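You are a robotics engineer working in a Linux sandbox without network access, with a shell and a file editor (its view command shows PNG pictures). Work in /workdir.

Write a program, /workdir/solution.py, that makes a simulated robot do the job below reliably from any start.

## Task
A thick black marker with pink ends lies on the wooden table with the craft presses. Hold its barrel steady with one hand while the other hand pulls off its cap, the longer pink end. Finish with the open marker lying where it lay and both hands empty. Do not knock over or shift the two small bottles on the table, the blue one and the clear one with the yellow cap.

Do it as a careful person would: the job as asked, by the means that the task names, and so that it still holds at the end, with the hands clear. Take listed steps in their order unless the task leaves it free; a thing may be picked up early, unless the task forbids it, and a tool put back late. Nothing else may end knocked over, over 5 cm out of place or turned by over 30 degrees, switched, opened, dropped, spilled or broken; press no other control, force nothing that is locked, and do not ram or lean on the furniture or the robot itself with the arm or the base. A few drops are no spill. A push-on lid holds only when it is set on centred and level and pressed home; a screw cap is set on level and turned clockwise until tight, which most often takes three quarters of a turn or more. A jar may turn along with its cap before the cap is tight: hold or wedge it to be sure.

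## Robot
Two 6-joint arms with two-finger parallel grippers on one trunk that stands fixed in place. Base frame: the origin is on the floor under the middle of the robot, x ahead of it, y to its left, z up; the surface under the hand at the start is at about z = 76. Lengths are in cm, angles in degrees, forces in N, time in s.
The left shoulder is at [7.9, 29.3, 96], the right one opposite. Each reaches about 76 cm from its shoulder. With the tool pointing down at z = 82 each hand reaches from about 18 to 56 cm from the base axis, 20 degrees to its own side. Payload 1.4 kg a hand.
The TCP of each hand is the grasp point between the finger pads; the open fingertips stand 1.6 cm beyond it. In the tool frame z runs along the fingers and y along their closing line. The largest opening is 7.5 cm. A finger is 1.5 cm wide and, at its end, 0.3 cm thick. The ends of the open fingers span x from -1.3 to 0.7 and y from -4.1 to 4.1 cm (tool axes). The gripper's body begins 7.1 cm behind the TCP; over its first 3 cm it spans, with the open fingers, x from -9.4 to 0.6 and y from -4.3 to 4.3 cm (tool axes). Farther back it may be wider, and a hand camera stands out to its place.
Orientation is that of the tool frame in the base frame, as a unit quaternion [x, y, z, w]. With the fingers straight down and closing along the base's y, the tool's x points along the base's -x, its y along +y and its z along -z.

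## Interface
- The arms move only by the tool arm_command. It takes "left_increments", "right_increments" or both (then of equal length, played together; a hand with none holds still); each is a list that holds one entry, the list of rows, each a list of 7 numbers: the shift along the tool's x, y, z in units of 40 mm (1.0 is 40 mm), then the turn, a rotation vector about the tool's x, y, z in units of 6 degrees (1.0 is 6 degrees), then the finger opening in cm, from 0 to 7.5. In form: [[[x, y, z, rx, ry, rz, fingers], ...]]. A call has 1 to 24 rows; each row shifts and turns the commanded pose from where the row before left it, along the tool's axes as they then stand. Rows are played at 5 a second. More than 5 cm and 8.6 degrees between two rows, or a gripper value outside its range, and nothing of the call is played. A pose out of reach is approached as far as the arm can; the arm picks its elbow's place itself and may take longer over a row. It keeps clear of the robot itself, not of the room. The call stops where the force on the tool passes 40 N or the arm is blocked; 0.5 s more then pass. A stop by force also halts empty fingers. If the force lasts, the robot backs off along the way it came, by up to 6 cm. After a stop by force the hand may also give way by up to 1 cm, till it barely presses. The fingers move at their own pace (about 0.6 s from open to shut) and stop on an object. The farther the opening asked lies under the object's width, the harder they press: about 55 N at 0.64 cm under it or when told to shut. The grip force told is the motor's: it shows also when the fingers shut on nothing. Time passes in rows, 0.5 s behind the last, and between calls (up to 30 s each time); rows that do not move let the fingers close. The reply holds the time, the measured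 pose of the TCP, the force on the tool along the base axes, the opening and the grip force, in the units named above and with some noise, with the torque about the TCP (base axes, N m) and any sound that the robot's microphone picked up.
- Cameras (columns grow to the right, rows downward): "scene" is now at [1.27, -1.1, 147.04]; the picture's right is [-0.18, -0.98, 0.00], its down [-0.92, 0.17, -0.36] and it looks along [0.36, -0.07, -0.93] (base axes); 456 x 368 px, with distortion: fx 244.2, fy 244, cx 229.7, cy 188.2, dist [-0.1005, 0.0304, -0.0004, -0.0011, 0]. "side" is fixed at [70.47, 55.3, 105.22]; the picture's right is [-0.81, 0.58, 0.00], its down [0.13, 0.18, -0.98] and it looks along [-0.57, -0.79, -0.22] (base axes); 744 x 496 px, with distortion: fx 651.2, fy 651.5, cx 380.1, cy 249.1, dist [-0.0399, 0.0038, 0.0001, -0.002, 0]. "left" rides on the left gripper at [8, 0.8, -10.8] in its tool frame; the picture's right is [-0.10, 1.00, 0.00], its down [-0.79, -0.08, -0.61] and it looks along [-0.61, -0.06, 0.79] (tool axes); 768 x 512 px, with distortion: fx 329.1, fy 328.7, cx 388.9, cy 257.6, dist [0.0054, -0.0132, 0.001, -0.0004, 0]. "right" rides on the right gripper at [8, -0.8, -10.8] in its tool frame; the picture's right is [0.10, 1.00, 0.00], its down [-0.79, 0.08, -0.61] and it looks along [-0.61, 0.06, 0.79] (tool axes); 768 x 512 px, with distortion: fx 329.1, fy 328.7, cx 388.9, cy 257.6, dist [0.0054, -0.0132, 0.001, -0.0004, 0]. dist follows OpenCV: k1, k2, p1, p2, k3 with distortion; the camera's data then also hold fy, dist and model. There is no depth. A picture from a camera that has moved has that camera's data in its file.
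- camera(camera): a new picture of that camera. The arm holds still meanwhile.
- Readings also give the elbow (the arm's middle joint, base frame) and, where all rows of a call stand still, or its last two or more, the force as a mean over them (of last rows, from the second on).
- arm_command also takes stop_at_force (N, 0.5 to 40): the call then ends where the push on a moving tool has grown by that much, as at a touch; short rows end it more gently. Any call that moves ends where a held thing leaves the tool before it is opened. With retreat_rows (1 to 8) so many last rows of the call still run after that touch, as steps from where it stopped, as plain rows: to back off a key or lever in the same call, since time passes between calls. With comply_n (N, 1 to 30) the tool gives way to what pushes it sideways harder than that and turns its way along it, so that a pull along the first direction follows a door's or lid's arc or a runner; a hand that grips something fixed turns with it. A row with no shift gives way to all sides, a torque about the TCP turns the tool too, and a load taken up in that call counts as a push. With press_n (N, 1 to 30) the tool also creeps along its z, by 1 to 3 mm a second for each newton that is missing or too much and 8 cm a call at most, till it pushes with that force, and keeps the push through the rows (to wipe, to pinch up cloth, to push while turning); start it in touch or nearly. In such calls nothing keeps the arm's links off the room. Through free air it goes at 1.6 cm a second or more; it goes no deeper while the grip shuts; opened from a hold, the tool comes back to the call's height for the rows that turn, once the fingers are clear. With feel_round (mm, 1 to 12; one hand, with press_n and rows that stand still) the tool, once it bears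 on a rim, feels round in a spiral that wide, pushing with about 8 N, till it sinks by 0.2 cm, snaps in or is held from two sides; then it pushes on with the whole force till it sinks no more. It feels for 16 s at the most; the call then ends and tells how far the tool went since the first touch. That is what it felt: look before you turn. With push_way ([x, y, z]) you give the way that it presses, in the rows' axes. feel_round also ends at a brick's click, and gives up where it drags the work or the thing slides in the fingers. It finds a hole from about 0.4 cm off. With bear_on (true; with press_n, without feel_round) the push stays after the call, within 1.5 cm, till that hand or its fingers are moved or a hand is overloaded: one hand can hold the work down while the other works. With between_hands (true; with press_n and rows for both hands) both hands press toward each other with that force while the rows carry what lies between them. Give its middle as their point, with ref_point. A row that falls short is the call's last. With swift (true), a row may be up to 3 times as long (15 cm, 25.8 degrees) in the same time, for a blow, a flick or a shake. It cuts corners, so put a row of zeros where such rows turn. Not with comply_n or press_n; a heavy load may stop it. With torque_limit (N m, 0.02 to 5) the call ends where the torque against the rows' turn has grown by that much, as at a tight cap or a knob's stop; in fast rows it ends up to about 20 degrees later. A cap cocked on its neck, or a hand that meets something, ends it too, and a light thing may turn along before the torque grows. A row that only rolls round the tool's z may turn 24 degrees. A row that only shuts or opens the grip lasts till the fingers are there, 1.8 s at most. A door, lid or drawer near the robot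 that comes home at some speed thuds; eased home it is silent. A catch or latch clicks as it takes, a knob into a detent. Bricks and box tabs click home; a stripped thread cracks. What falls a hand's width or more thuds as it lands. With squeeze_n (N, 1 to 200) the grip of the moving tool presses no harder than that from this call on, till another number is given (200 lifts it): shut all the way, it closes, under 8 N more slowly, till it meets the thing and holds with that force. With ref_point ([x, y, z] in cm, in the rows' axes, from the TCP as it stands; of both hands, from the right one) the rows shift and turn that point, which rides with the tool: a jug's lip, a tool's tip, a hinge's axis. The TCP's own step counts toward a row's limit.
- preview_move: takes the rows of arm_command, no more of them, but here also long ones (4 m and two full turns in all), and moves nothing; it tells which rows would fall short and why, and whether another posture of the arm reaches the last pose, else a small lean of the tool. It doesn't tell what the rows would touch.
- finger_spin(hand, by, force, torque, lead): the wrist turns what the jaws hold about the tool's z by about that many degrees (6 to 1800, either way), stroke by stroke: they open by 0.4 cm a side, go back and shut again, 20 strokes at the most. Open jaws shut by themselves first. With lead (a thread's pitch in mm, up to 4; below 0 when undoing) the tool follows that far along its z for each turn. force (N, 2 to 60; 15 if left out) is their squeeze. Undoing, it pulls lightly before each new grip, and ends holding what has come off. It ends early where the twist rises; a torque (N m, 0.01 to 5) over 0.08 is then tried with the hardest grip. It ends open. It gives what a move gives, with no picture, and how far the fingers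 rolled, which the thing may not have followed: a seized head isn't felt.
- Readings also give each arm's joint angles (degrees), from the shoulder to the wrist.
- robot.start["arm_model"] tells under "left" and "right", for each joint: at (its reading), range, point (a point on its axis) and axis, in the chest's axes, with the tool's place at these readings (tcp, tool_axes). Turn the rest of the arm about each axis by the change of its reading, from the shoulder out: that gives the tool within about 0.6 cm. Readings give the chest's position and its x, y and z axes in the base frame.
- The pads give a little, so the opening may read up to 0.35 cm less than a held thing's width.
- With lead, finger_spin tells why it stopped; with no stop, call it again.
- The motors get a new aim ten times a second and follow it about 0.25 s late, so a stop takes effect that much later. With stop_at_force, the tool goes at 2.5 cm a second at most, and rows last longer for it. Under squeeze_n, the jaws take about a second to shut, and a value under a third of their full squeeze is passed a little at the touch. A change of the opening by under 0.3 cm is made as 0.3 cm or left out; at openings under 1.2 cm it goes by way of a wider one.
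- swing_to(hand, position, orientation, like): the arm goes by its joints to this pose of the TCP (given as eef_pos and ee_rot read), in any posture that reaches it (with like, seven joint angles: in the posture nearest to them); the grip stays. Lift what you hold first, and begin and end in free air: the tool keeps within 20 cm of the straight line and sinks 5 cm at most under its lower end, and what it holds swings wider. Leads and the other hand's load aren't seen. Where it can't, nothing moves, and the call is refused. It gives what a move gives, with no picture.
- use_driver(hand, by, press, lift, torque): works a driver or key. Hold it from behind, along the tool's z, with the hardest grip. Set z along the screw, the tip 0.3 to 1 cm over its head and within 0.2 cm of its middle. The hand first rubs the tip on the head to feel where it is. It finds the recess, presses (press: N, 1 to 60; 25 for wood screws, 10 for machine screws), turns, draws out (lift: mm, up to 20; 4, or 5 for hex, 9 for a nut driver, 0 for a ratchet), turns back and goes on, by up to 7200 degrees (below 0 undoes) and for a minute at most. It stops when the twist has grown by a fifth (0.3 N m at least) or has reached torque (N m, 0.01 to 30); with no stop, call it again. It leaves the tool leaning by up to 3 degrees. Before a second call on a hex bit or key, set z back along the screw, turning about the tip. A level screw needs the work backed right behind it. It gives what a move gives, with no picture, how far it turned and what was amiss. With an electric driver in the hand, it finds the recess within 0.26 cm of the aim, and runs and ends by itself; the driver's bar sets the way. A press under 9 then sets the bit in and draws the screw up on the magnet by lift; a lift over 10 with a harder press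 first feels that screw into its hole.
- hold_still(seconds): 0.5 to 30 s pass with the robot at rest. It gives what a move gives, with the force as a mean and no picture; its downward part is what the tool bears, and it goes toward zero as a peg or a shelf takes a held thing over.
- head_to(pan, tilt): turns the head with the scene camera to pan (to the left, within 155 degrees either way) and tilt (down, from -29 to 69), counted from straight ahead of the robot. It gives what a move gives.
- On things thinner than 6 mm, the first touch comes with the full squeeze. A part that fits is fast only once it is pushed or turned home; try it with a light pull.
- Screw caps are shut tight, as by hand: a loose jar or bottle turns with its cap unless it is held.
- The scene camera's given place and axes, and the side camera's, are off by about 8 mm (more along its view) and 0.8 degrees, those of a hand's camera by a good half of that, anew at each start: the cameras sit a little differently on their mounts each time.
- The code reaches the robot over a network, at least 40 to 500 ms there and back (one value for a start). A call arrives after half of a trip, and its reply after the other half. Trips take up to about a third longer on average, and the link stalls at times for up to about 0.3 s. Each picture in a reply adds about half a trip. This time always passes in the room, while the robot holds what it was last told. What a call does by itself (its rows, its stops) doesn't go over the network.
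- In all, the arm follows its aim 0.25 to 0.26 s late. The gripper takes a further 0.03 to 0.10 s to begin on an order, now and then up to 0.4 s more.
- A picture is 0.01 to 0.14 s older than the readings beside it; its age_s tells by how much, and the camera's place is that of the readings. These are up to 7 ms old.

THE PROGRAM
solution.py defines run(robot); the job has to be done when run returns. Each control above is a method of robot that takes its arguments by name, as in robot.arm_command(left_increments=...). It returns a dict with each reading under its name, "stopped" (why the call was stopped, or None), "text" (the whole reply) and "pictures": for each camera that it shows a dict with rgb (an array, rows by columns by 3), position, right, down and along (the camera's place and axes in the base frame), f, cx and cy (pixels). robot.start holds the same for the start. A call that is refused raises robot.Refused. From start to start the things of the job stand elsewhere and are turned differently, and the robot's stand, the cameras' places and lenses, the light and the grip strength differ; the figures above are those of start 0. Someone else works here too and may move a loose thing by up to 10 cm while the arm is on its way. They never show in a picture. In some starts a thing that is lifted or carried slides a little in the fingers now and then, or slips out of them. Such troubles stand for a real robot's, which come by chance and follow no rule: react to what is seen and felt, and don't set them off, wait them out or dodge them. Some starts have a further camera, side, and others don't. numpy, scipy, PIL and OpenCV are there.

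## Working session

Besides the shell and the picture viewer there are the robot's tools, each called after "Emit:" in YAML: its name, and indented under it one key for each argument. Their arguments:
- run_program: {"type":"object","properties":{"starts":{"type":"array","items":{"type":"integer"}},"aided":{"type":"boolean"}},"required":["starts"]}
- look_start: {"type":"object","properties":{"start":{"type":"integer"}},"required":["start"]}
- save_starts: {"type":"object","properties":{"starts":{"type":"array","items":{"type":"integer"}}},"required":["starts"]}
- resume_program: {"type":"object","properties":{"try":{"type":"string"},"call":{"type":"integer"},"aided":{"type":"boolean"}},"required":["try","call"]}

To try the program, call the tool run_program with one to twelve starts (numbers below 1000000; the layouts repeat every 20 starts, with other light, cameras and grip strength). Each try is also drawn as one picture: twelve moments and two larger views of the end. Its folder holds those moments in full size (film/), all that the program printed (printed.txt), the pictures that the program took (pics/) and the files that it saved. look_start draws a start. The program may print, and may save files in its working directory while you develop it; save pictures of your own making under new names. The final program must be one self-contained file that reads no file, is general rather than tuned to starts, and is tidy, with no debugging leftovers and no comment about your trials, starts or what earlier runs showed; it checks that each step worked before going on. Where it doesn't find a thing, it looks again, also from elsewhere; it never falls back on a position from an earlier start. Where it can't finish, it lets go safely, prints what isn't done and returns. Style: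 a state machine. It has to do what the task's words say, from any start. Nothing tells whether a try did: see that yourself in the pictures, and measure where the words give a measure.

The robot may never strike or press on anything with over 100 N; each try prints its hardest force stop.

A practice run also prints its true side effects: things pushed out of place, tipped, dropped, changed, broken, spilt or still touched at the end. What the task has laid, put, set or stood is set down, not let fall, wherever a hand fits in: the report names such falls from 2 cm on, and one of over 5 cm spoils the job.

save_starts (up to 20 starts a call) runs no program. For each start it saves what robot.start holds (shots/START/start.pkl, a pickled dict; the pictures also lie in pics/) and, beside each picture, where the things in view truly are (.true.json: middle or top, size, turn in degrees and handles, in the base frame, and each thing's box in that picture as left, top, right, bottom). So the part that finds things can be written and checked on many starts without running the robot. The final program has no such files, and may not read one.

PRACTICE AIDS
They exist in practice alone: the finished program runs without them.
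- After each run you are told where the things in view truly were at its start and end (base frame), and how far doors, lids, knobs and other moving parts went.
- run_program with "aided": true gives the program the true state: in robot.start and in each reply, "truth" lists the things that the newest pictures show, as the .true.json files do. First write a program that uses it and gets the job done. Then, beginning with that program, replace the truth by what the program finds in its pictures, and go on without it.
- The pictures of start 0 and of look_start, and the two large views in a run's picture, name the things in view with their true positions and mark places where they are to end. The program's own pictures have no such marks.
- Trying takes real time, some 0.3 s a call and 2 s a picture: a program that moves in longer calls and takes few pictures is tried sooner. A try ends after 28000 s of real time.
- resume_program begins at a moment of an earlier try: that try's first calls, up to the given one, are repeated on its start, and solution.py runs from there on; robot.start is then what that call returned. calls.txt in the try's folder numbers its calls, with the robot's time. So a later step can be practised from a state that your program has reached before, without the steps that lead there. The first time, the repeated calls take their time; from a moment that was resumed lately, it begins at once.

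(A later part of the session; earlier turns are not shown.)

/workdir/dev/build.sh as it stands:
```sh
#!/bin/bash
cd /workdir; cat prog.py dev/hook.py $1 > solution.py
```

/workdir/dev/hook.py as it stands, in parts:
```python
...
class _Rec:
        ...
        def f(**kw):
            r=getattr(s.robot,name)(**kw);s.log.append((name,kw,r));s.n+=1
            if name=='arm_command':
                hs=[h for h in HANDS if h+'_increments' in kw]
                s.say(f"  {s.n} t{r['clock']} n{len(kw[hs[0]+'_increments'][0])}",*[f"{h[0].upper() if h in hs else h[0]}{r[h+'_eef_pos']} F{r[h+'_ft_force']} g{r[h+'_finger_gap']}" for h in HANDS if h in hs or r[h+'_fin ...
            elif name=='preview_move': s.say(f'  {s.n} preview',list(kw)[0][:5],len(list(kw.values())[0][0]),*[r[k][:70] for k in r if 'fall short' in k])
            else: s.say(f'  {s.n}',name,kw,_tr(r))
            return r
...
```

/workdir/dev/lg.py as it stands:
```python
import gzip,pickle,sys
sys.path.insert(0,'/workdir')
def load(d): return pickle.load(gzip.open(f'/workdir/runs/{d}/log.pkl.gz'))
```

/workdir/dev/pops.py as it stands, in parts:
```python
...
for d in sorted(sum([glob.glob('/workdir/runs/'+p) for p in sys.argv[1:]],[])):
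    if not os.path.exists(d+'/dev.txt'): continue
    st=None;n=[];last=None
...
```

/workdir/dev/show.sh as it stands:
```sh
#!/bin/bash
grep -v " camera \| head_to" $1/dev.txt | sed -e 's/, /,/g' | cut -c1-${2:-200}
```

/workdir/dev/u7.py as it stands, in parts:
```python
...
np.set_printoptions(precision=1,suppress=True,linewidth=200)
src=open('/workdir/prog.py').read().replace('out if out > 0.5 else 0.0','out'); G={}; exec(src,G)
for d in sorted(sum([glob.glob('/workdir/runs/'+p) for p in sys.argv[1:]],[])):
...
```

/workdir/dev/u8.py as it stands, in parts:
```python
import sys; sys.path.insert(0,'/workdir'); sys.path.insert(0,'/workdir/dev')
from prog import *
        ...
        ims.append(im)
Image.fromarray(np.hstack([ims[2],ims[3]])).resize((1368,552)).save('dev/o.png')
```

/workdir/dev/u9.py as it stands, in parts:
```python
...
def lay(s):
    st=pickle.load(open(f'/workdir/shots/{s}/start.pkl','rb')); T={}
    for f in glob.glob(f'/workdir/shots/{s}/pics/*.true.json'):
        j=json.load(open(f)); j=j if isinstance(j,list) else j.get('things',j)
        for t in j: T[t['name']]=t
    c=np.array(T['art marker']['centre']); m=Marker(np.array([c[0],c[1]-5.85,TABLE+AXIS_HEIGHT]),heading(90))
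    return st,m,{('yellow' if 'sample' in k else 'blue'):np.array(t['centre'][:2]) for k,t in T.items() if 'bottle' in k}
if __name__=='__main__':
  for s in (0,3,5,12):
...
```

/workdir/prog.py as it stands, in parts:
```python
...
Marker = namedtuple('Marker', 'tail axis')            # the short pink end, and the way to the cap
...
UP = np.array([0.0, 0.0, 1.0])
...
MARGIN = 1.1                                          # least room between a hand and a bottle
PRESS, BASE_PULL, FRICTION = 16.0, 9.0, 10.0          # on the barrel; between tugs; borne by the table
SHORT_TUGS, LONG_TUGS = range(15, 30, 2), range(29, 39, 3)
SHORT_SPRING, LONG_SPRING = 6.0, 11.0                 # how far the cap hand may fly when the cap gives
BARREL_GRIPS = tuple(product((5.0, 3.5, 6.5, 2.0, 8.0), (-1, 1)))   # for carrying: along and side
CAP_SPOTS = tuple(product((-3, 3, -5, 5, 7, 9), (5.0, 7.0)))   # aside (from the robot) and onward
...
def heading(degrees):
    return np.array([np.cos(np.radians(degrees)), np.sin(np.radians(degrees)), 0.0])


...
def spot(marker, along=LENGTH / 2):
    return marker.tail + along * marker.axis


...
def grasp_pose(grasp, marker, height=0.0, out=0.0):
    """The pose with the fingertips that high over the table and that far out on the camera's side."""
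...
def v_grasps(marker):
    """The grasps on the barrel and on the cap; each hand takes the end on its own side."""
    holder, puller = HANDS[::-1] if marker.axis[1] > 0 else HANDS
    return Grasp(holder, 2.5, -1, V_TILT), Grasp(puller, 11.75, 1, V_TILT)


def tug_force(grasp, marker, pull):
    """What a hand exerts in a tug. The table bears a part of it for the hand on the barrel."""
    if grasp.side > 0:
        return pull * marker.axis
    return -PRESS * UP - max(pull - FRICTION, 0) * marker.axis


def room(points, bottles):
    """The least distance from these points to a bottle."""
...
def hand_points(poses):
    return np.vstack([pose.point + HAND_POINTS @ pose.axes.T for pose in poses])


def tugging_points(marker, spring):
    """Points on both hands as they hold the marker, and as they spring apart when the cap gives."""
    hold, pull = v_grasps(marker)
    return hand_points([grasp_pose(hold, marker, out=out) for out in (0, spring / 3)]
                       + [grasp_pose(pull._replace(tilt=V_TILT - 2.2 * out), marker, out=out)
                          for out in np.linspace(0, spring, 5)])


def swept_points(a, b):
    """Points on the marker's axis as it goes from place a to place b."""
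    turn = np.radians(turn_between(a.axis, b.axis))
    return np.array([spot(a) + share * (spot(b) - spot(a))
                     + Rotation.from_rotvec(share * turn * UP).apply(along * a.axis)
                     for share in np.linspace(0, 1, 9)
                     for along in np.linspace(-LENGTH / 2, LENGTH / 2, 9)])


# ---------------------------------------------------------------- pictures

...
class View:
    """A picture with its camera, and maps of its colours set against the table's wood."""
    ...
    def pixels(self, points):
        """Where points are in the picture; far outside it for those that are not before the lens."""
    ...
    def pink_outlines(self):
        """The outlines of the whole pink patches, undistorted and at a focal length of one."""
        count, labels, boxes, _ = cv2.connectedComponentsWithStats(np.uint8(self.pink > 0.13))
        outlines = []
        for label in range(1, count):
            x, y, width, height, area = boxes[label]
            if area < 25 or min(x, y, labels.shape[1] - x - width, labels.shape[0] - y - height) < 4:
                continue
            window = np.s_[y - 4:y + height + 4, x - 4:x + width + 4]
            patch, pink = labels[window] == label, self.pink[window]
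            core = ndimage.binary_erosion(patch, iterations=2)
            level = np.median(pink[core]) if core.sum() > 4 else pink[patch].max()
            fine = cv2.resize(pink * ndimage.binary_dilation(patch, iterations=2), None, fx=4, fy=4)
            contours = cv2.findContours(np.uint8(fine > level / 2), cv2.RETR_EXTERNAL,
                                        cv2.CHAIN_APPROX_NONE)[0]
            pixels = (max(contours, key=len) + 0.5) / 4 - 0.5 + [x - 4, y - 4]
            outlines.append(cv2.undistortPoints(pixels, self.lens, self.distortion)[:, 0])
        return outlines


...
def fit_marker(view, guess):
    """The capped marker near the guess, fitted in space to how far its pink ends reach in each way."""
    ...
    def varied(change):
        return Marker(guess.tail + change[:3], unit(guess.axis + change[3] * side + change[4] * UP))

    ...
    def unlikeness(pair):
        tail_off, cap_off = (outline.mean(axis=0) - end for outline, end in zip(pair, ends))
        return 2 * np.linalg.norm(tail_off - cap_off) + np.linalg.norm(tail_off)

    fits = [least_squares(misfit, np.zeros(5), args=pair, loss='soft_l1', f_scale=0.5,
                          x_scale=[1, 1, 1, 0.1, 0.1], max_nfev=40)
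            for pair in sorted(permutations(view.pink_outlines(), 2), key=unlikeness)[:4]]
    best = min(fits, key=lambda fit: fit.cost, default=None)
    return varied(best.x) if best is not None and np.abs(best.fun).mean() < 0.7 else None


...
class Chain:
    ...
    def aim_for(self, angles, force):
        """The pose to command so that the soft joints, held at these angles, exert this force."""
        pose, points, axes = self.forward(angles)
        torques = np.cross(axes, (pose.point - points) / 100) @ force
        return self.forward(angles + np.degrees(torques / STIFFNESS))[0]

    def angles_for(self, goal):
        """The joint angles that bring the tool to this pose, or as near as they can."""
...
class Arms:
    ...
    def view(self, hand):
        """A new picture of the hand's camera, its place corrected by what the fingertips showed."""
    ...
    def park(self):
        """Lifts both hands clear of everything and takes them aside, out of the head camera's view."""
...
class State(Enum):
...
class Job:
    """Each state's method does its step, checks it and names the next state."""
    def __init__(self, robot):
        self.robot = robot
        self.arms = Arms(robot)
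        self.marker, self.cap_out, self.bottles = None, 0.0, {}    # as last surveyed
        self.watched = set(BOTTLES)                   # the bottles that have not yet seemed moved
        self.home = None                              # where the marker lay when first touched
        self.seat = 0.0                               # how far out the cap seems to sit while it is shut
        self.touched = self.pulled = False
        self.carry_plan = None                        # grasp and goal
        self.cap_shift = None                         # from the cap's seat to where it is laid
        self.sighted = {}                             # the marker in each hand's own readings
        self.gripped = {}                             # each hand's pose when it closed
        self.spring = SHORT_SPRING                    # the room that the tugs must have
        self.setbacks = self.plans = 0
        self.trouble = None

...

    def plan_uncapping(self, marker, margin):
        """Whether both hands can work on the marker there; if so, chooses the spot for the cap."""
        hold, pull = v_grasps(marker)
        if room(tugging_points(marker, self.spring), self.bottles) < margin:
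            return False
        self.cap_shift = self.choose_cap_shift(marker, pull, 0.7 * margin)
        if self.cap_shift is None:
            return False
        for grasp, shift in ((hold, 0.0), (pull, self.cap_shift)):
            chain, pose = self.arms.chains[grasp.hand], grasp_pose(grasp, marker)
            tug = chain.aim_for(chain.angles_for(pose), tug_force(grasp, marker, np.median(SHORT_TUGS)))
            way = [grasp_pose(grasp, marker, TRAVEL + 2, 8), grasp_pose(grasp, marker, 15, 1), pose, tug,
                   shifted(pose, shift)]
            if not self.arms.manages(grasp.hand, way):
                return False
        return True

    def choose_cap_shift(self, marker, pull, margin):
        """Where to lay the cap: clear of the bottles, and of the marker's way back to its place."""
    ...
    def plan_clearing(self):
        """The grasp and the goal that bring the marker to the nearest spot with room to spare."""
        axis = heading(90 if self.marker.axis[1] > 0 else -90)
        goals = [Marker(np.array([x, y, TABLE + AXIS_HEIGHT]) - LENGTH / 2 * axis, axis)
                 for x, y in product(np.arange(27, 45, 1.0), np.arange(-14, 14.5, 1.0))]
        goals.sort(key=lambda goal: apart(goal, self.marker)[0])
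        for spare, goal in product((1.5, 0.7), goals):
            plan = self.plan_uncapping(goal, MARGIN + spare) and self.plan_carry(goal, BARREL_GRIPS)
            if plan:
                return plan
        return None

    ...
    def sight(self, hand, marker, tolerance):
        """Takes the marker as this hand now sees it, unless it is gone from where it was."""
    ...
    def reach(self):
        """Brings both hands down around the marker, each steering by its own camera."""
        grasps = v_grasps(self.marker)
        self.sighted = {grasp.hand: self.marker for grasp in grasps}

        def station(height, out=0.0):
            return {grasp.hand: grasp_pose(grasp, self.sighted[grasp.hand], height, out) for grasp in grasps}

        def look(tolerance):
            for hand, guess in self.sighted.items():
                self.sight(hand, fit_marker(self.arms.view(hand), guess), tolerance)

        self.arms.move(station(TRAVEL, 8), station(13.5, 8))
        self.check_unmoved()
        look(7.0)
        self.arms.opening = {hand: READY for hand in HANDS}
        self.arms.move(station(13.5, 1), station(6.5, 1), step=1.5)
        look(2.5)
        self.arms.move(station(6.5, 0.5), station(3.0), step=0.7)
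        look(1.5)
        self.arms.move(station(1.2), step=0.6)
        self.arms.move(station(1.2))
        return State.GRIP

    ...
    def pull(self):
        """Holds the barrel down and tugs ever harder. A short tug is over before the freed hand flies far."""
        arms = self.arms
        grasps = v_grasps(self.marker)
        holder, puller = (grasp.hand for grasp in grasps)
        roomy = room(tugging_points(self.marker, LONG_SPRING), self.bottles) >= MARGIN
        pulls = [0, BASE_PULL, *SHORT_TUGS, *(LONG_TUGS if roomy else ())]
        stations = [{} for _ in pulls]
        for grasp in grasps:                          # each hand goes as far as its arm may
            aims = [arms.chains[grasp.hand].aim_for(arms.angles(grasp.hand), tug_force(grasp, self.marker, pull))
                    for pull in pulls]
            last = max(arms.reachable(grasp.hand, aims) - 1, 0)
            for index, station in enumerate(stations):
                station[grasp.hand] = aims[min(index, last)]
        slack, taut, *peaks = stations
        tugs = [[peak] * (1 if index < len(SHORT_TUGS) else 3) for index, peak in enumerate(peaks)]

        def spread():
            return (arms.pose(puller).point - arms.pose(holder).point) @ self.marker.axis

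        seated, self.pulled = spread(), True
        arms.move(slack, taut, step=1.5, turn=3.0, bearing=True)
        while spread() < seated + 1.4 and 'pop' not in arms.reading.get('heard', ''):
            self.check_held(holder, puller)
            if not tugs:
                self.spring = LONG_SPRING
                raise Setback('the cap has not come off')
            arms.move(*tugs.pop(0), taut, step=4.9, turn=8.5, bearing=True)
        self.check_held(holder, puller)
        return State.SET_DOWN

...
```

```bash
cd /workdir && cat > dev/u10.py <<'EOF'
import sys; sys.path.insert(0,'/workdir'); sys.path.insert(0,'/workdir/dev')
from lg import *
import numpy as np, cv2
from PIL import Image
np.set_printoptions(precision=2,suppress=True,linewidth=200)
src=open('/workdir/prog.py').read().replace('    return varied(best.x) if','    print([(round(f.cost,1),round(np.abs(f.fun).mean(),2)) for f in fits]); print(best.fun)\n    return varied(best.x) if'); exec(src)
L=load('021_start100'); ims=[]
idx=[i for i,(n,kw,r) in enumerate(L) if n=='camera' and kw['camera']=='left']
for i in (219,[j for j in idx if j>219][2]):
    pic=L[i][2]['pictures']['left']; v=View(pic); print(i,len(v.pink_outlines()))
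    m=fit_marker(v,Marker(np.array([28.72,4.8-6,77.9]),heading(90.9)))
    ims.append(np.hstack([pic['rgb'][100:512,200:580],np.dstack([np.uint8(np.clip(v.pink*400,0,255))[100:512,200:580]]*3)]))
Image.fromarray(np.hstack(ims)).save('dev/o.png')
EOF
python3 dev/u10.py
```

```text
219 21
[(np.float64(100.5), np.float64(4.27)), (np.float64(16.5), np.float64(0.94)), (np.float64(208.2), np.float64(8.4)), (np.float64(40.2), np.float64(1.9))]
[ 1.47  0.1  -1.09 -0.37  0.39  1.17  1.61  1.3   0.82  0.28  0.06 -0.18 -0.19 -0.11  0.02  0.21 -1.87 -2.   -2.06 -2.01 -1.77 -1.35 -0.81 -1.4  -1.99 -2.24 -2.01 -1.72 -1.32 -0.76 -0.07  0.74  1.13
 -0.1  -1.31 -2.05 -2.14 -1.77 -1.22 -0.61  0.18 -0.05 -0.4  -0.64 -0.62 -0.58 -0.47 -0.22  0.05  0.34  0.18 -1.14]
235 23
[(np.float64(3.3), np.float64(0.3)), (np.float64(101.1), np.float64(4.31)), (np.float64(60.1), np.float64(2.72)), (np.float64(31.7), np.float64(1.57))]
[-1.78 -0.92 -0.37 -0.07 -0.    0.09  0.21  0.26  0.24  0.32  0.17 -0.08 -0.21 -0.47 -0.93 -1.47 -0.81 -0.67 -0.36 -0.06 -0.05  0.19  0.48  0.47  0.2   0.18  0.2  -0.04  0.1  -0.1  -0.58 -0.51  0.23
 -0.21 -0.04  0.17 -0.22 -0.1   0.12 -0.18  0.15  0.28  0.13  0.01  0.09  0.12  0.13 -0.31  0.    0.15 -0.14  0.13]
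```

View /workdir/dev/o.png

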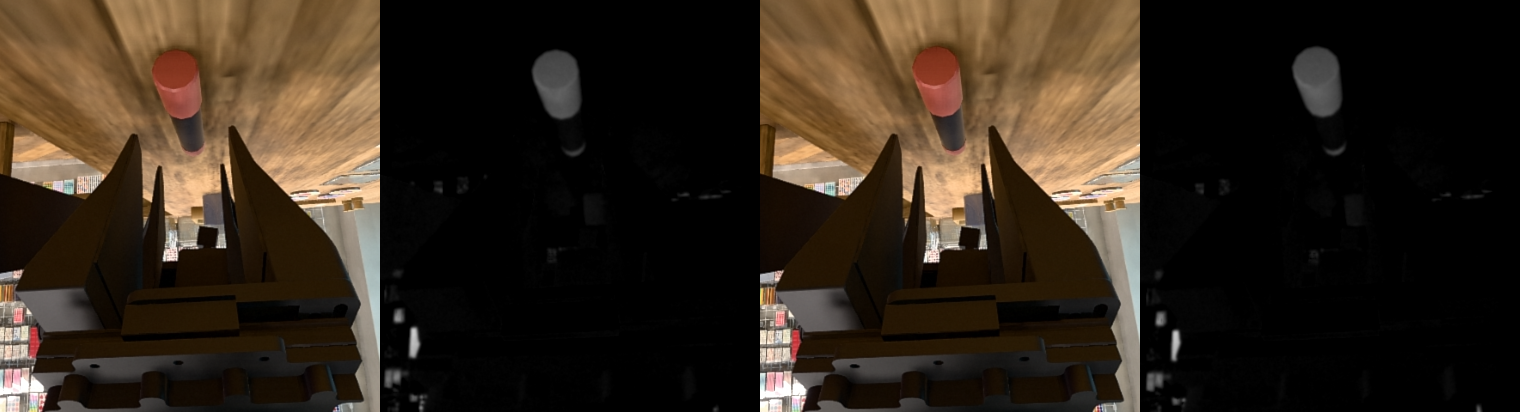

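```bash
cd /workdir && cat > dev/u11.py <<'EOF'
import sys,glob,os,re; sys.path.insert(0,'/workdir'); sys.path.insert(0,'/workdir/dev')
from lg import *
import numpy as np
from multiprocessing import Pool
np.set_printoptions(precision=2,suppress=True,linewidth=200)
src=open('/workdir/prog.py').read().replace('    return varied(best.x) if','    global RES; RES=np.abs(best.fun).mean()\n    return varied(best.x) if').replace('if area < 25 or','AREAS.append((area,x+width/2,y+height/2))\n            if area < 25 or'); AREAS=[]; exec(src)
def one(d):
    if not os.path.exists(d+'/log.pkl.gz'): return []
    L=load(os.path.basename(d)); st=None; out=[]
    for l in open(d+'/dev.txt'):
        w=l.split()
        if l[0]!=' ': st=w[0]; k=0
        elif w[0].isdigit(): i=int(w[0])
        elif w[0]=='sight' and st=='REACH' and 'None' not in l:
            c=np.array(eval(re.search(r'\[.*?\]',l)[0])); yaw=float(re.search(r'yaw (\S+)',l)[1]); ax=heading(90+yaw); g=Marker(c-6*ax,ax)
            v=View(L[i][2]['pictures'][w[1]]); AREAS.clear(); fit_marker(v,g); A=np.array(AREAS)
            far=v.pixels(spot(g,0.7 if w[1]=='left' else 11)+0.5*UP); dd=np.hypot(*(A[:,1:]-far).T); a=A[(dd<25),0].max() if (dd<25).any() else 0
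            out.append((k//2,w[1]=='left',RES,a)); k+=1
    return out
if __name__=='__main__':
    R=np.array(sum(Pool(6).map(one,sorted(sum([glob.glob('/workdir/runs/'+p) for p in sys.argv[1:]],[]))),[]))
    for s in range(3):
        for h in (0,1):
            r=R[(R[:,0]==s)&(R[:,1]==h)]; print(s,'LR'[1-h],len(r),'res',np.percentile(r[:,2],[50,90,100]),'far area',np.percentile(r[:,3],[0,10,50]))
EOF
python3 dev/u11.py '021*' '012*' '011*' '013*'
```

```text
0 R 38 res [0.16 0.2  0.26] far area [295.  360.2 402. ]
0 L 36 res [0.15 0.18 0.26] far area [ 93.  102.5 117. ]
1 R 36 res [0.17 0.21 0.42] far area [454.  500.5 532.5]
1 L 36 res [0.14 0.21 0.24] far area [120.  125.  147.5]
2 R 36 res [0.21 0.3  0.69] far area [293.  325.5 367. ]
2 L 35 res [0.21 0.3  0.37] far area [26. 41. 66.]
```

```bash
cd /workdir && python3 - <<'EOF'
s=open('prog.py').read()
def rep(a,b):
    global s
    assert s.count(a)==1,(s.count(a),a)
    s=s.replace(a,b)
rep("""SHORT_TUGS, LONG_TUGS = range(15, 30, 2), range(29, 39, 3)
SHORT_SPRING, LONG_SPRING = 6.0, 11.0                 # how far the cap hand may fly when the cap gives
""","""# Ever harder tugs, as the pull and the number of rows for which it is kept up.
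TUGS = [(pull, 1) for pull in range(15, 34, 2)] + [(pull, 3) for pull in (33, 36, 39)]
USUAL_PULL, FIRM_PULL, HARDEST_PULL = 22, 29, 39
""")
a=s.index('def tugging_points(');b=s.index('def swept_points(')
s=s[:a]+s[b:]
rep("""        self.spring = SHORT_SPRING                    # the room that the tugs must have
""","""        self.planned_pull = FIRM_PULL                 # the tug for which there must be room
""")
rep("""    def plan_uncapping(self, marker, margin):
""","""    def tugging_room(self, marker, pull):
        \"\"\"The room that the hands keep from the bottles as they spring apart in a tug that hard.\"\"\"
        hold, draw = v_grasps(marker)
        chain = self.arms.chains[draw.hand]
        angles = chain.angles_for(grasp_pose(draw, marker))
        poses = [chain.aim_for(angles, tug_force(draw, marker, part)) for part in np.linspace(0, pull, 8)]
        poses += [grasp_pose(hold, marker, out=out) for out in (0, (pull - 2 * FRICTION) / 4.5)]
        return room(hand_points(poses), self.bottles)

    def plan_uncapping(self, marker, margin):
""")
rep("""        if room(tugging_points(marker, self.spring), self.bottles) < margin:
            return False
        self.cap_shift = self.choose_cap_shift(marker, pull, 0.7 * margin)
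        if self.cap_shift is None:
            return False
""","""        self.cap_shift = self.choose_cap_shift(marker, pull, 0.7 * margin)
        if self.cap_shift is None or self.tugging_room(marker, self.planned_pull) < margin:
            return False
""")
rep("np.median(SHORT_TUGS)","USUAL_PULL")
rep("np.arange(27, 45, 1.0)","np.arange(29, 45, 1.0)")
rep("""        def look(tolerance):
            for hand, guess in self.sighted.items():
                self.sight(hand, fit_marker(self.arms.view(hand), guess), tolerance)
""","""        def look(tolerance, both=True):
            seen = {hand: fit_marker(self.arms.view(hand), guess) for hand, guess in self.sighted.items()}
            for hand, marker in seen.items():
                if marker or both or not any(seen.values()):
                    self.sight(hand, marker, tolerance)
""")
rep("""        look(1.5)
""","""        look(1.5, both=False)                         # from so low, the barrel may hide the far end
""")
rep("""        roomy = room(tugging_points(self.marker, LONG_SPRING), self.bottles) >= MARGIN
        pulls = [0, BASE_PULL, *SHORT_TUGS, *(LONG_TUGS if roomy else ())]
""","""        roomy = self.tugging_room(self.marker, HARDEST_PULL) >= MARGIN
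        pulls = [0, BASE_PULL] + [pull for pull, _ in TUGS if roomy or pull <= FIRM_PULL]
""")
rep("""        tugs = [[peak] * (1 if index < len(SHORT_TUGS) else 3) for index, peak in enumerate(peaks)]
""","""        tugs = [[peak] * rows for peak, (_, rows) in zip(peaks, TUGS)]
""")
rep("self.spring = LONG_SPRING","self.planned_pull = HARDEST_PULL")
open('prog.py','w').write(s)
EOF
cat > dev/u12.py <<'EOF'
import sys,time; sys.path.insert(0,'/workdir'); sys.path.insert(0,'/workdir/dev')
from u9 import *
class R: 
    Refused=KeyError
for s in range(20):
    st,m,b=lay(s); r=R(); r.start=st; j=Job(r); j.marker=j.home=m; j.bottles=b; j.arms.manages=lambda h,p:True
    o=['%.1f'%j.tugging_room(m,p) for p in (29,39)]; ok=j.plan_uncapping(m,MARGIN); o+=[ok,j.cap_shift]
    for pp in (29,39):
        j.planned_pull=pp
        if not j.plan_uncapping(m,MARGIN+0.5):
            t=time.time(); p=j.plan_clearing(); o+=[pp,p and spot(p[1],5.85)[:2]-spot(m,5.85)[:2],p and j.cap_shift[:2],p and '%.1f'%j.tugging_room(p[1],39),'%.1fs'%(time.time()-t)]
    print(s,*o)
EOF
python3 dev/u12.py
```

```text
0 1.8 1.8 True [-3.  5.  0.]
1 0.0 0.0 False [-3.  5.  0.] 29 [-3.   3.4] [-3.  5.] 1.6 0.9s 39 [-4.   4.4] [-3.  5.] 2.9 1.3s
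2 1.8 0.7 True [-3.  5.  0.] 39 [-2.   1.4] [-3.  5.] 2.9 0.3s
3 1.7 1.7 True [-3.  5.  0.]
4 1.4 0.0 True [-3.  5.  0.] 29 [-2.   1.4] [-3.  5.] 0.5 0.3s 39 [-3.   3.4] [-3.  5.] 2.6 0.9s
5 1.6 1.6 True [-3.  5.  0.] 29 [-1.  -0.6] [-3.  5.] 2.0 0.1s
6 1.8 1.1 True [-3.  5.  0.] 39 [-2.   0.4] [-3.  5.] 2.8 0.3s
7 1.8 1.8 True [-3.  5.  0.]
8 1.8 1.8 True [-3.  5.  0.]
9 1.8 1.8 True [-3.  5.  0.]
10 1.7 1.7 True [-3.  5.  0.]
11 1.8 1.8 True [-3.  5.  0.]
12 0.8 0.0 False [-3.  5.  0.] 29 [-2.   1.4] [-3.  5.] 1.4 0.3s 39 [-3.   2.4] [-3.  5.] 2.8 0.6s
13 1.6 1.6 True [-3.  5.  0.] 29 [-1.  -0.6] [-3.  5.] 2.8 0.1s
14 1.8 1.8 True [-3.  5.  0.]
15 1.7 1.7 True [-3.  5.  0.]
16 1.8 1.8 True [-3.  5.  0.]
17 1.8 1.8 True [-3.  5.  0.]
18 1.8 1.8 True [-3.  5.  0.]
19 1.7 1.7 True [-3.  5.  0.]
```

```bash
cd /workdir && cat > dev/tw_hard.py <<'EOF'

def _tweak(job,rec):
    global TUGS,v_grasps
    x=[t for t in rec.start['truth'] if t['name']=='art marker'][0]['centre']
    if x[1]<0 or x[0]>36: TUGS=[(33,1)] if x[1]>0 else [(39,3)]
    else:
        old=v_grasps
        v_grasps=lambda m:(old(m)[0]._replace(along=2.2),old(m)[1]._replace(along=8.0))
        rc=job.recover
        job.recover=lambda:(rc(),job.arms.park(),State.END)[2]
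EOF
dev/build.sh dev/tw_hard.py
```

```text
(no output)
```

Emit:
run_program:
  starts: [100,103,105]
  aided: true

```text
start 100: the program ran to its end; ended at 73 s after 49 calls; force stops 0; side effects: none; picture: runs/022_start100/film.png
truly, at the start (base frame, cm): art marker middle [33.0, 1.1, 77.0], turned 180.0 degrees; ink refill bottle middle [31.5, -39.9, 82.4], turned 53.0 degrees; sample bottle middle [39.0, 20.0, 80.1], turned 180.0 degrees; lid middle [39.0, 20.0, 83.8], turned 180.0 degrees; marker cap middle [33.0, 6.2, 77.0], turned 180.0 degrees; gift tag middle [52.0, 21.0, 76.0], turned -94.0 degrees; mushroom postcard middle [55.0, 7.5, 76.0], turned -180.0 degrees; stamp card middle [52.0, 33.0, 76.0], turned -89.0 degrees; lid middle [31.5, -39.9, 88.3], turned 53.0 degrees; gift tag middle [63.0, 21.0, 76.0], turned -85.0 degrees; cat postcard middle [55.0, -5.0, 76.0], turned 179.0 degrees; carded strawberry bag middle [55.0, -19.5, 76.2], turned -91.0 degrees; stamp card middle [63.0, 33.0, 76.0], turned -93.0 degrees; red ink pad middle [51.0, 48.0, 76.7], turned -90.0 degrees; carded bear bag middle [55.0, -32.0, 76.2], turned -92.0 degrees; thank you stamp middle [62.0, 48.0, 79.7], turned -90.0 degrees
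truly, at the end (base frame, cm): art marker middle [32.9, 1.1, 77.0], turned 179.0 degrees; ink refill bottle middle [31.5, -39.9, 82.4], turned 53.0 degrees; sample bottle middle [39.0, 20.0, 80.1], turned 180.0 degrees; lid middle [31.5, -39.9, 88.3], turned 53.0 degrees; heart badge middle [50.5, -46.5, 76.3], turned 161.0 degrees; mushroom badge middle [50.5, -55.0, 76.3], turned 151.0 degrees; red ink pad middle [51.0, 48.0, 76.7], turned -90.0 degrees; fish badge middle [59.0, -46.5, 76.3], turned 155.0 degrees; cat badge middle [59.0, -55.0, 76.3], turned -166.0 degrees; lid middle [39.0, 20.0, 83.8], turned 180.0 degrees; carded bear bag middle [55.0, -32.0, 76.2], turned -92.0 degrees; stamp card middle [52.0, 33.0, 76.0], turned -89.0 degrees; pencil middle [58.0, 59.0, 76.3], turned 178.0 degrees; thank you stamp middle [62.0, 48.0, 79.7], turned -90.0 degrees; finished work tray middle [35.0, -77.0, 77.7], turned -90.0 degrees; pencil middle [58.0, 62.6, 76.3], turned -178.0 degrees
PULL: the left hand does not hold the marker
Not done: the cap was not seen to be off (the left hand does not hold the marker).

start 103: the program ran to its end; ended at 61 s after 47 calls; force stops 0; side effects: none; picture: runs/022_start103/film.png
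truly, at the start (base frame, cm): art marker middle [38.0, 1.1, 77.0], turned 180.0 degrees; ink refill bottle middle [45.7, -41.4, 82.4], turned 154.0 degrees; sample bottle middle [44.0, 20.0, 80.1], turned 180.0 degrees; lid middle [44.0, 20.0, 83.8], turned 180.0 degrees; marker cap middle [38.0, 6.2, 77.0], turned 180.0 degrees; gift tag middle [57.0, 21.0, 76.0], turned -94.0 degrees; mushroom postcard middle [60.0, 7.5, 76.0], turned -180.0 degrees; stamp card middle [57.0, 33.0, 76.0], turned -89.0 degrees; lid middle [45.7, -41.4, 88.3], turned 154.0 degrees; cat postcard middle [60.0, -5.0, 76.0], turned 179.0 degrees; carded strawberry bag middle [60.0, -19.5, 76.2], turned -91.0 degrees; gift tag middle [68.0, 21.0, 76.0], turned -85.0 degrees; carded bear bag middle [60.0, -32.0, 76.2], turned -92.0 degrees; stamp card middle [68.0, 33.0, 76.0], turned -93.0 degrees; red ink pad middle [56.0, 48.0, 76.7], turned -90.0 degrees
truly, at the end (base frame, cm): art marker middle [37.9, 1.2, 76.9], turned 179.0 degrees; ink refill bottle middle [45.7, -41.4, 82.4], turned 154.0 degrees; sample bottle middle [44.0, 20.0, 80.1], turned 180.0 degrees; lid middle [45.7, -41.4, 88.3], turned 154.0 degrees; red ink pad middle [56.0, 48.0, 76.7], turned -90.0 degrees; heart badge middle [55.5, -46.5, 76.3], turned 161.0 degrees; mushroom badge middle [55.5, -55.0, 76.3], turned 151.0 degrees; cloud sticker pack middle [36.0, 76.6, 76.9], turned -90.0 degrees; lid middle [44.0, 20.0, 83.8], turned 180.0 degrees; finished work tray middle [40.0, -77.0, 77.7], turned -90.0 degrees; stamp card middle [57.0, 33.0, 76.0], turned -89.0 degrees; fish badge middle [64.0, -46.5, 76.3], turned 155.0 degrees; pencil middle [63.0, 59.0, 76.3], turned 178.0 degrees; cat badge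 middle [64.0, -55.0, 76.3], turned -166.0 degrees; restock tray middle [36.0, 82.0, 77.0], turned -90.0 degrees; carded bear bag middle [60.0, -32.0, 76.2], turned -92.0 degrees
Done: the cap is off and the open marker lies where it lay.

start 105: the program ran to its end; ended at 60 s after 46 calls; force stops 0; side effects: none; picture: runs/022_start105/film.png
truly, at the start (base frame, cm): art marker middle [38.0, -3.9, 77.0], turned 180.0 degrees; ink refill bottle middle [42.7, -32.0, 82.4], turned -107.0 degrees; sample bottle middle [44.0, 15.0, 80.1], turned 180.0 degrees; lid middle [42.7, -32.0, 88.3], turned -107.0 degrees; lid middle [44.0, 15.0, 83.8], turned 180.0 degrees; marker cap middle [38.0, 1.2, 77.0], turned 180.0 degrees; carded strawberry bag middle [60.0, -24.5, 76.2], turned -91.0 degrees; carded bear bag middle [60.0, -37.0, 76.2], turned -92.0 degrees; cat postcard middle [60.0, -10.0, 76.0], turned 179.0 degrees; gift tag middle [57.0, 16.0, 76.0], turned -94.0 degrees; mushroom postcard middle [60.0, 2.5, 76.0], turned -180.0 degrees; heart badge middle [55.5, -51.5, 76.3], turned 161.0 degrees; stamp card middle [57.0, 28.0, 76.0], turned -89.0 degrees; fish badge middle [64.0, -51.5, 76.3], turned 155.0 degrees; gift tag middle [68.0, 16.0, 76.0], turned -85.0 degrees; mushroom badge middle [55.5, -60.0, 76.3], turned 151.0 degrees
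truly, at the end (base frame, cm): art marker middle [38.0, -3.6, 76.9], turned 180.0 degrees; ink refill bottle middle [42.7, -32.0, 82.4], turned -107.0 degrees; sample bottle middle [44.0, 15.0, 80.1], turned 180.0 degrees; lid middle [42.7, -32.0, 88.3], turned -107.0 degrees; cloud sticker pack middle [36.0, 71.6, 76.9], turned -90.0 degrees; heart badge middle [55.5, -51.5, 76.3], turned 161.0 degrees; red ink pad middle [56.0, 43.0, 76.7], turned -90.0 degrees; mushroom badge middle [55.5, -60.0, 76.3], turned 151.0 degrees; restock tray middle [36.0, 77.0, 77.0], turned -90.0 degrees; carded bear bag middle [60.0, -37.0, 76.2], turned -92.0 degrees; pencil middle [63.0, 54.0, 76.3], turned 178.0 degrees; pencil middle [63.0, 57.6, 76.3], turned -178.0 degrees; fish badge middle [64.0, -51.5, 76.3], turned 155.0 degrees; fish memo block middle [57.0, 71.0, 77.1], turned -86.0 degrees; flower sticker pack middle [36.0, 82.4, 76.9], turned -90.0 degrees; lid middle [44.0, 15.0, 83.8], turned 180.0 degrees
Done: the cap is off and the open marker lies where it lay.
```

```bash
cd /workdir && for s in 100 103 105; do echo == $s; dev/show.sh runs/022_start$s 210 | sed -n '/^PULL/,/^SURVEY/p' | grep -v preview | head -$([ $s = 100 ] && echo 16 || echo 5); done
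```

```text
== 100
PULL
  32 t39.9 n10 L[32.32,3.02,79.13] F[1.2,3.7,2.7] g1.65 R[32.52,-3.42,77.24] F[-6.9,-12.6,17.4] g1.86  art [32.6,1.1,77.0]/180/90 cap[32.6,6.2,77.0]/180/90
  33 t41.0 n2 L[32.34,3.01,79.14] F[3.4,1.8,1.2] g1.65 R[32.52,-3.41,77.25] F[-1.8,-10.0,17.3] g1.86  art [32.6,1.1,77.0]/180/90 cap[32.6,6.2,77.0]/180/90
  34 t42.6 n4 L[32.33,3.0,79.14] F[2.0,2.9,2.3] g1.65 R[32.51,-3.4,77.24] F[-7.5,-14.1,15.6] g1.86  art [32.6,1.1,77.0]/180/90 cap[32.7,6.2,77.0]/180/90
  35 t44.2 n4 L[32.35,3.02,79.14] F[2.5,1.7,4.7] g1.64 R[32.52,-3.41,77.25] F[-0.8,-10.3,16.3] g1.86  art [32.6,1.1,77.0]/179/90 cap[32.7,6.2,77.0]/179/90
  36 t45.8 n4 L[32.36,3.04,79.22] F[2.1,1.4,3.5] g1.57 R[32.5,-3.4,77.24] F[-4.3,-12.3,17.7] g1.86  art [32.6,1.1,77.0]/179/90 cap[32.7,6.2,77.0]/179/90
  37 t47.3 n4 L[32.39,3.04,79.24] F[4.0,1.5,4.8] g1.55 R[32.52,-3.42,77.23] F[-2.3,-10.8,20.1] g1.86  art [32.6,1.1,77.0]/179/90 cap[32.7,6.2,77.0]/179/90
  38 t49.3 n6 L[32.34,3.03,79.22] F[-2.5,5.5,5.7] g1.53 R[32.51,-3.41,77.24] F[-3.1,-11.4,18.0] g1.86  art [32.6,1.1,77.0]/179/90 cap[32.7,6.2,77.0]/179/90
  39 t51.3 n6 L[32.35,3.1,79.31] F[0.9,3.8,5.9] g1.47 R[32.51,-3.39,77.24] F[-4.7,-13.5,17.1] g1.86  art [32.6,1.1,77.0]/179/90 cap[32.7,6.2,77.0]/179/89
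  40 t53.2 n6 L[32.33,3.11,79.35] F[1.9,3.1,7.1] g1.43 R[32.52,-3.38,77.24] F[-3.9,-12.6,17.3] g1.86  art [32.6,1.1,77.0]/179/90 cap[32.7,6.2,77.0]/179/89
  41 t55.2 n6 L[32.37,3.14,79.41] F[-2.0,2.5,7.0] g1.36 R[32.52,-3.4,77.24] F[-2.3,-8.5,16.6] g1.86  art [32.7,1.1,77.0]/179/90 cap[32.7,6.2,77.0]/179/89
  42 t57.5 n8 L[32.38,3.17,79.46] F[1.3,2.3,10.0] g1.33 R[32.53,-3.41,77.24] F[-0.6,-6.4,17.8] g1.86  art [32.7,1.1,77.0]/179/90 cap[32.8,6.2,77.0]/179/89
  !! Setback('the left hand does not hold the marker')
RECOVER
  43 t59.3 n5 L[32.34,2.93,79.64] F[2.0,12.0,3.5] g1.33 R[32.51,-3.16,77.44] F[-1.1,-8.4,3.3] g1.86  art [32.7,1.1,77.0]/179/90 cap[32.8,6.2,77.0]/179/90
  44 t60.7 n3 l[32.35,2.93,79.64] F[2.4,10.5,3.5] g1.33 R[32.5,-3.14,77.4] F[-5.6,-13.7,9.9] g1.86  art [32.7,1.1,77.0]/179/90 cap[32.8,6.2,77.0]/179/90
== 103
PULL
  33 t36.0 n10 L[38.24,7.18,77.75] F[2.4,-7.1,3.4] g1.99 R[37.97,-2.32,77.51] F[-0.2,-1.4,17.6] g1.85  art [38.2,1.2,77.0]/180/90 cap[38.2,6.3,77.1]/180/90
  34 t38.3 n8 L[38.5,12.38,77.76] F[-4.3,10.1,15.5] g1.99 R[38.12,-4.35,77.54] F[0.3,-6.8,21.9] g1.85  heard: pop art [38.5,-1.1,77.0]/177/90 cap[38.7,12.2,77.0]/-173/86
SET_DOWN
  35 t40.2 n6 L[38.01,10.48,77.97] F[0.4,-1.1,2.4] g1.96 r[38.11,-4.35,77.54] F[-1.1,-6.4,22.6] g1.85  art [38.5,-1.1,77.0]/177/90 cap[37.9,9.8,77.3]/179/95
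== 105
PULL
  32 t35.1 n9 L[38.29,2.25,77.56] F[-1.8,-5.9,2.2] g1.98 R[37.81,-7.5,77.33] F[-0.2,-0.8,17.8] g1.83  art [38.2,-3.9,77.0]/-180/90 cap[38.2,1.2,77.0]/-180/90
  33 t38.1 n12 L[38.62,6.99,77.65] F[-3.7,6.0,12.3] g1.98 R[37.52,-11.22,77.11] F[-5.4,-10.8,27.4] g1.83  heard: pop art [38.2,-7.9,77.0]/175/90 cap[38.7,6.6,77.1]/-173/90
SET_DOWN
  34 t40.0 n6 L[38.38,5.92,77.92] F[0.6,0.3,0.7] g1.98 r[37.54,-11.21,77.15] F[-5.0,-10.9,29.0] g1.83  art [38.2,-7.9,77.0]/175/90 cap[38.3,5.4,77.3]/-179/98
```

```bash
cd /workdir && for s in 100 104 101; do echo == $s; dev/show.sh runs/021_start$s 150 | grep -B3 -A9 "^GRIP" | grep -v "preview\|^PULL\|^GRIP" | tail -$([ $s = 100 ] && echo 22 || echo 10) | sed 's/ r\[.*//'; done
```

```text
== 100
  sight left (array([32.66, 0.91,77.91]),'yaw -0.1 pitch -1.6','d 0.11 0.2')
  22 t25.8 n4 L[32.64,6.53,79.84] F[0.7,1.7,2.9] g4.2 R[32.77,-2.76,78.61] F[1.4,-1.0,1.6] g4.2  
  23 t26.8 n1 L[32.63,6.78,79.45] F[2.2,-1.9,0.8] g4.2 R[32.76,-2.8,78.51] F[1.2,-0.4,1.3] g4.2  
  24 t28.8 n6 R[32.82,-2.73,77.42] F[-1.6,-4.1,10.6] g4.21  
  25 t30.1 n3 R[32.83,-2.73,77.46] F[-0.8,-1.8,3.3] g4.2  
  26 t31.9 n3 R[32.85,-2.74,77.46] F[0.4,-0.6,1.5] g1.87  
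  27 t33.8 n5 L[32.45,6.74,78.06] F[-3.4,2.9,9.5] g4.21
  28 t35.0 n2 L[32.45,6.71,78.01] F[-5.9,5.1,15.7] g4.16
  29 t36.5 n4 L[32.45,6.74,78.11] F[-2.6,2.8,1.2] g4.19
  30 t38.3 n3 L[32.62,6.75,78.12] F[-0.2,1.1,2.8] g2.02
--
  sight left (array([28.7 , 4.97,77.79]),'yaw 0.8 pitch -1.0','d 0.09 0.0')
  236 t340.5 n4 L[28.56,10.66,79.62] F[0.6,-0.1,2.7] g4.2 R[28.75,1.24,78.47] F[0.8,-0.5,2.5] g4.2  
  237 t341.5 n1 L[28.57,10.82,79.43] F[1.6,-1.5,0.3] g4.2 R[28.81,1.2,78.41] F[0.2,0.2,1.4] g4.2  
  238 t343.4 n6 R[28.91,1.39,77.36] F[-2.5,-5.1,11.4] g4.21  
  239 t344.8 n3 R[28.92,1.39,77.4] F[-0.4,-2.4,2.4] g4.21  
  240 t346.8 n3 R[28.13,1.38,77.36] F[0.4,-0.6,2.9] g1.76  
  241 t348.9 n6 L[28.58,10.8,78.0] F[-4.1,3.1,13.5] g4.19
  242 t350.0 n2 L[28.53,10.75,77.95] F[-6.5,8.1,22.2] g4.15
  243 t351.6 n4 L[28.54,10.75,78.08] F[-1.1,3.4,4.0] g4.19
  244 t353.1 n3 L[28.71,10.68,78.06] F[1.5,1.4,3.2] g1.89
== 104
  sight left (array([30.01, 1.97,78.13]),'yaw 1.4 pitch -1.4','d 0.25 0.1')
  46 t59.1 n4 L[29.82,7.8,79.85] F[0.5,-1.8,4.0] g4.2 R[29.71,0.37,80.06] F[0.1,-0.4,2.3] g4.14  
  47 t60.0 n1 L[29.86,7.8,79.77] F[0.7,-1.2,0.5] g4.2 R[29.72,0.38,79.96] F[-0.1,0.7,2.7] g4.14  
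  48 t61.9 n6 R[29.73,0.43,78.72] F[-1.8,-3.7,11.0] g4.12  
  49 t63.1 n3 R[29.73,0.46,78.82] F[-1.6,-1.7,3.2] g4.14  
  50 t64.7 n3 R[29.77,0.48,78.78] F[0.0,-0.6,2.7] g1.75  
  51 t66.5 n6 L[29.89,7.64,78.32] F[-0.6,2.9,9.5] g4.22
  52 t67.6 n2 L[29.88,7.61,78.28] F[-5.7,7.1,19.0] g4.16
  53 t69.1 n4 L[29.88,7.64,78.39] F[-1.0,1.8,2.6] g4.2
  54 t70.6 n3 L[29.97,7.66,78.4] F[-0.8,2.7,2.0] g1.81
== 101
  sight left (array([28.  , 1.27,77.76]),'yaw -0.5 pitch -0.8','d 0.19 0.0')
  45 t52.4 n4 L[27.92,7.02,79.53] F[0.1,-0.4,1.7] g4.19 R[29.28,-2.51,78.02] F[3.5,1.0,0.4] g4.19  
  46 t53.2 n1 L[27.96,7.1,79.48] F[-1.9,-0.1,1.3] g4.19 R[29.27,-2.53,78.01] F[-3.5,-1.1,0.8] g4.19  
  47 t54.9 n6 R[29.65,-2.17,76.9] F[-3.4,-3.8,10.7] g4.19  
  48 t56.1 n3 R[29.61,-2.15,76.93] F[-0.1,-1.0,0.3] g4.19  
  49 t57.5 n3 R[29.7,-2.19,76.93] F[0.6,0.1,1.9] g1.82  
  50 t59.3 n6 L[28.16,6.87,78.08] F[-0.7,2.7,10.7] g4.19
  51 t60.3 n2 L[28.15,6.89,78.15] F[-0.8,0.3,1.4] g4.19
  52 t61.6 n3 L[28.31,6.82,78.15] F[-2.6,1.2,-0.2] g1.91
```

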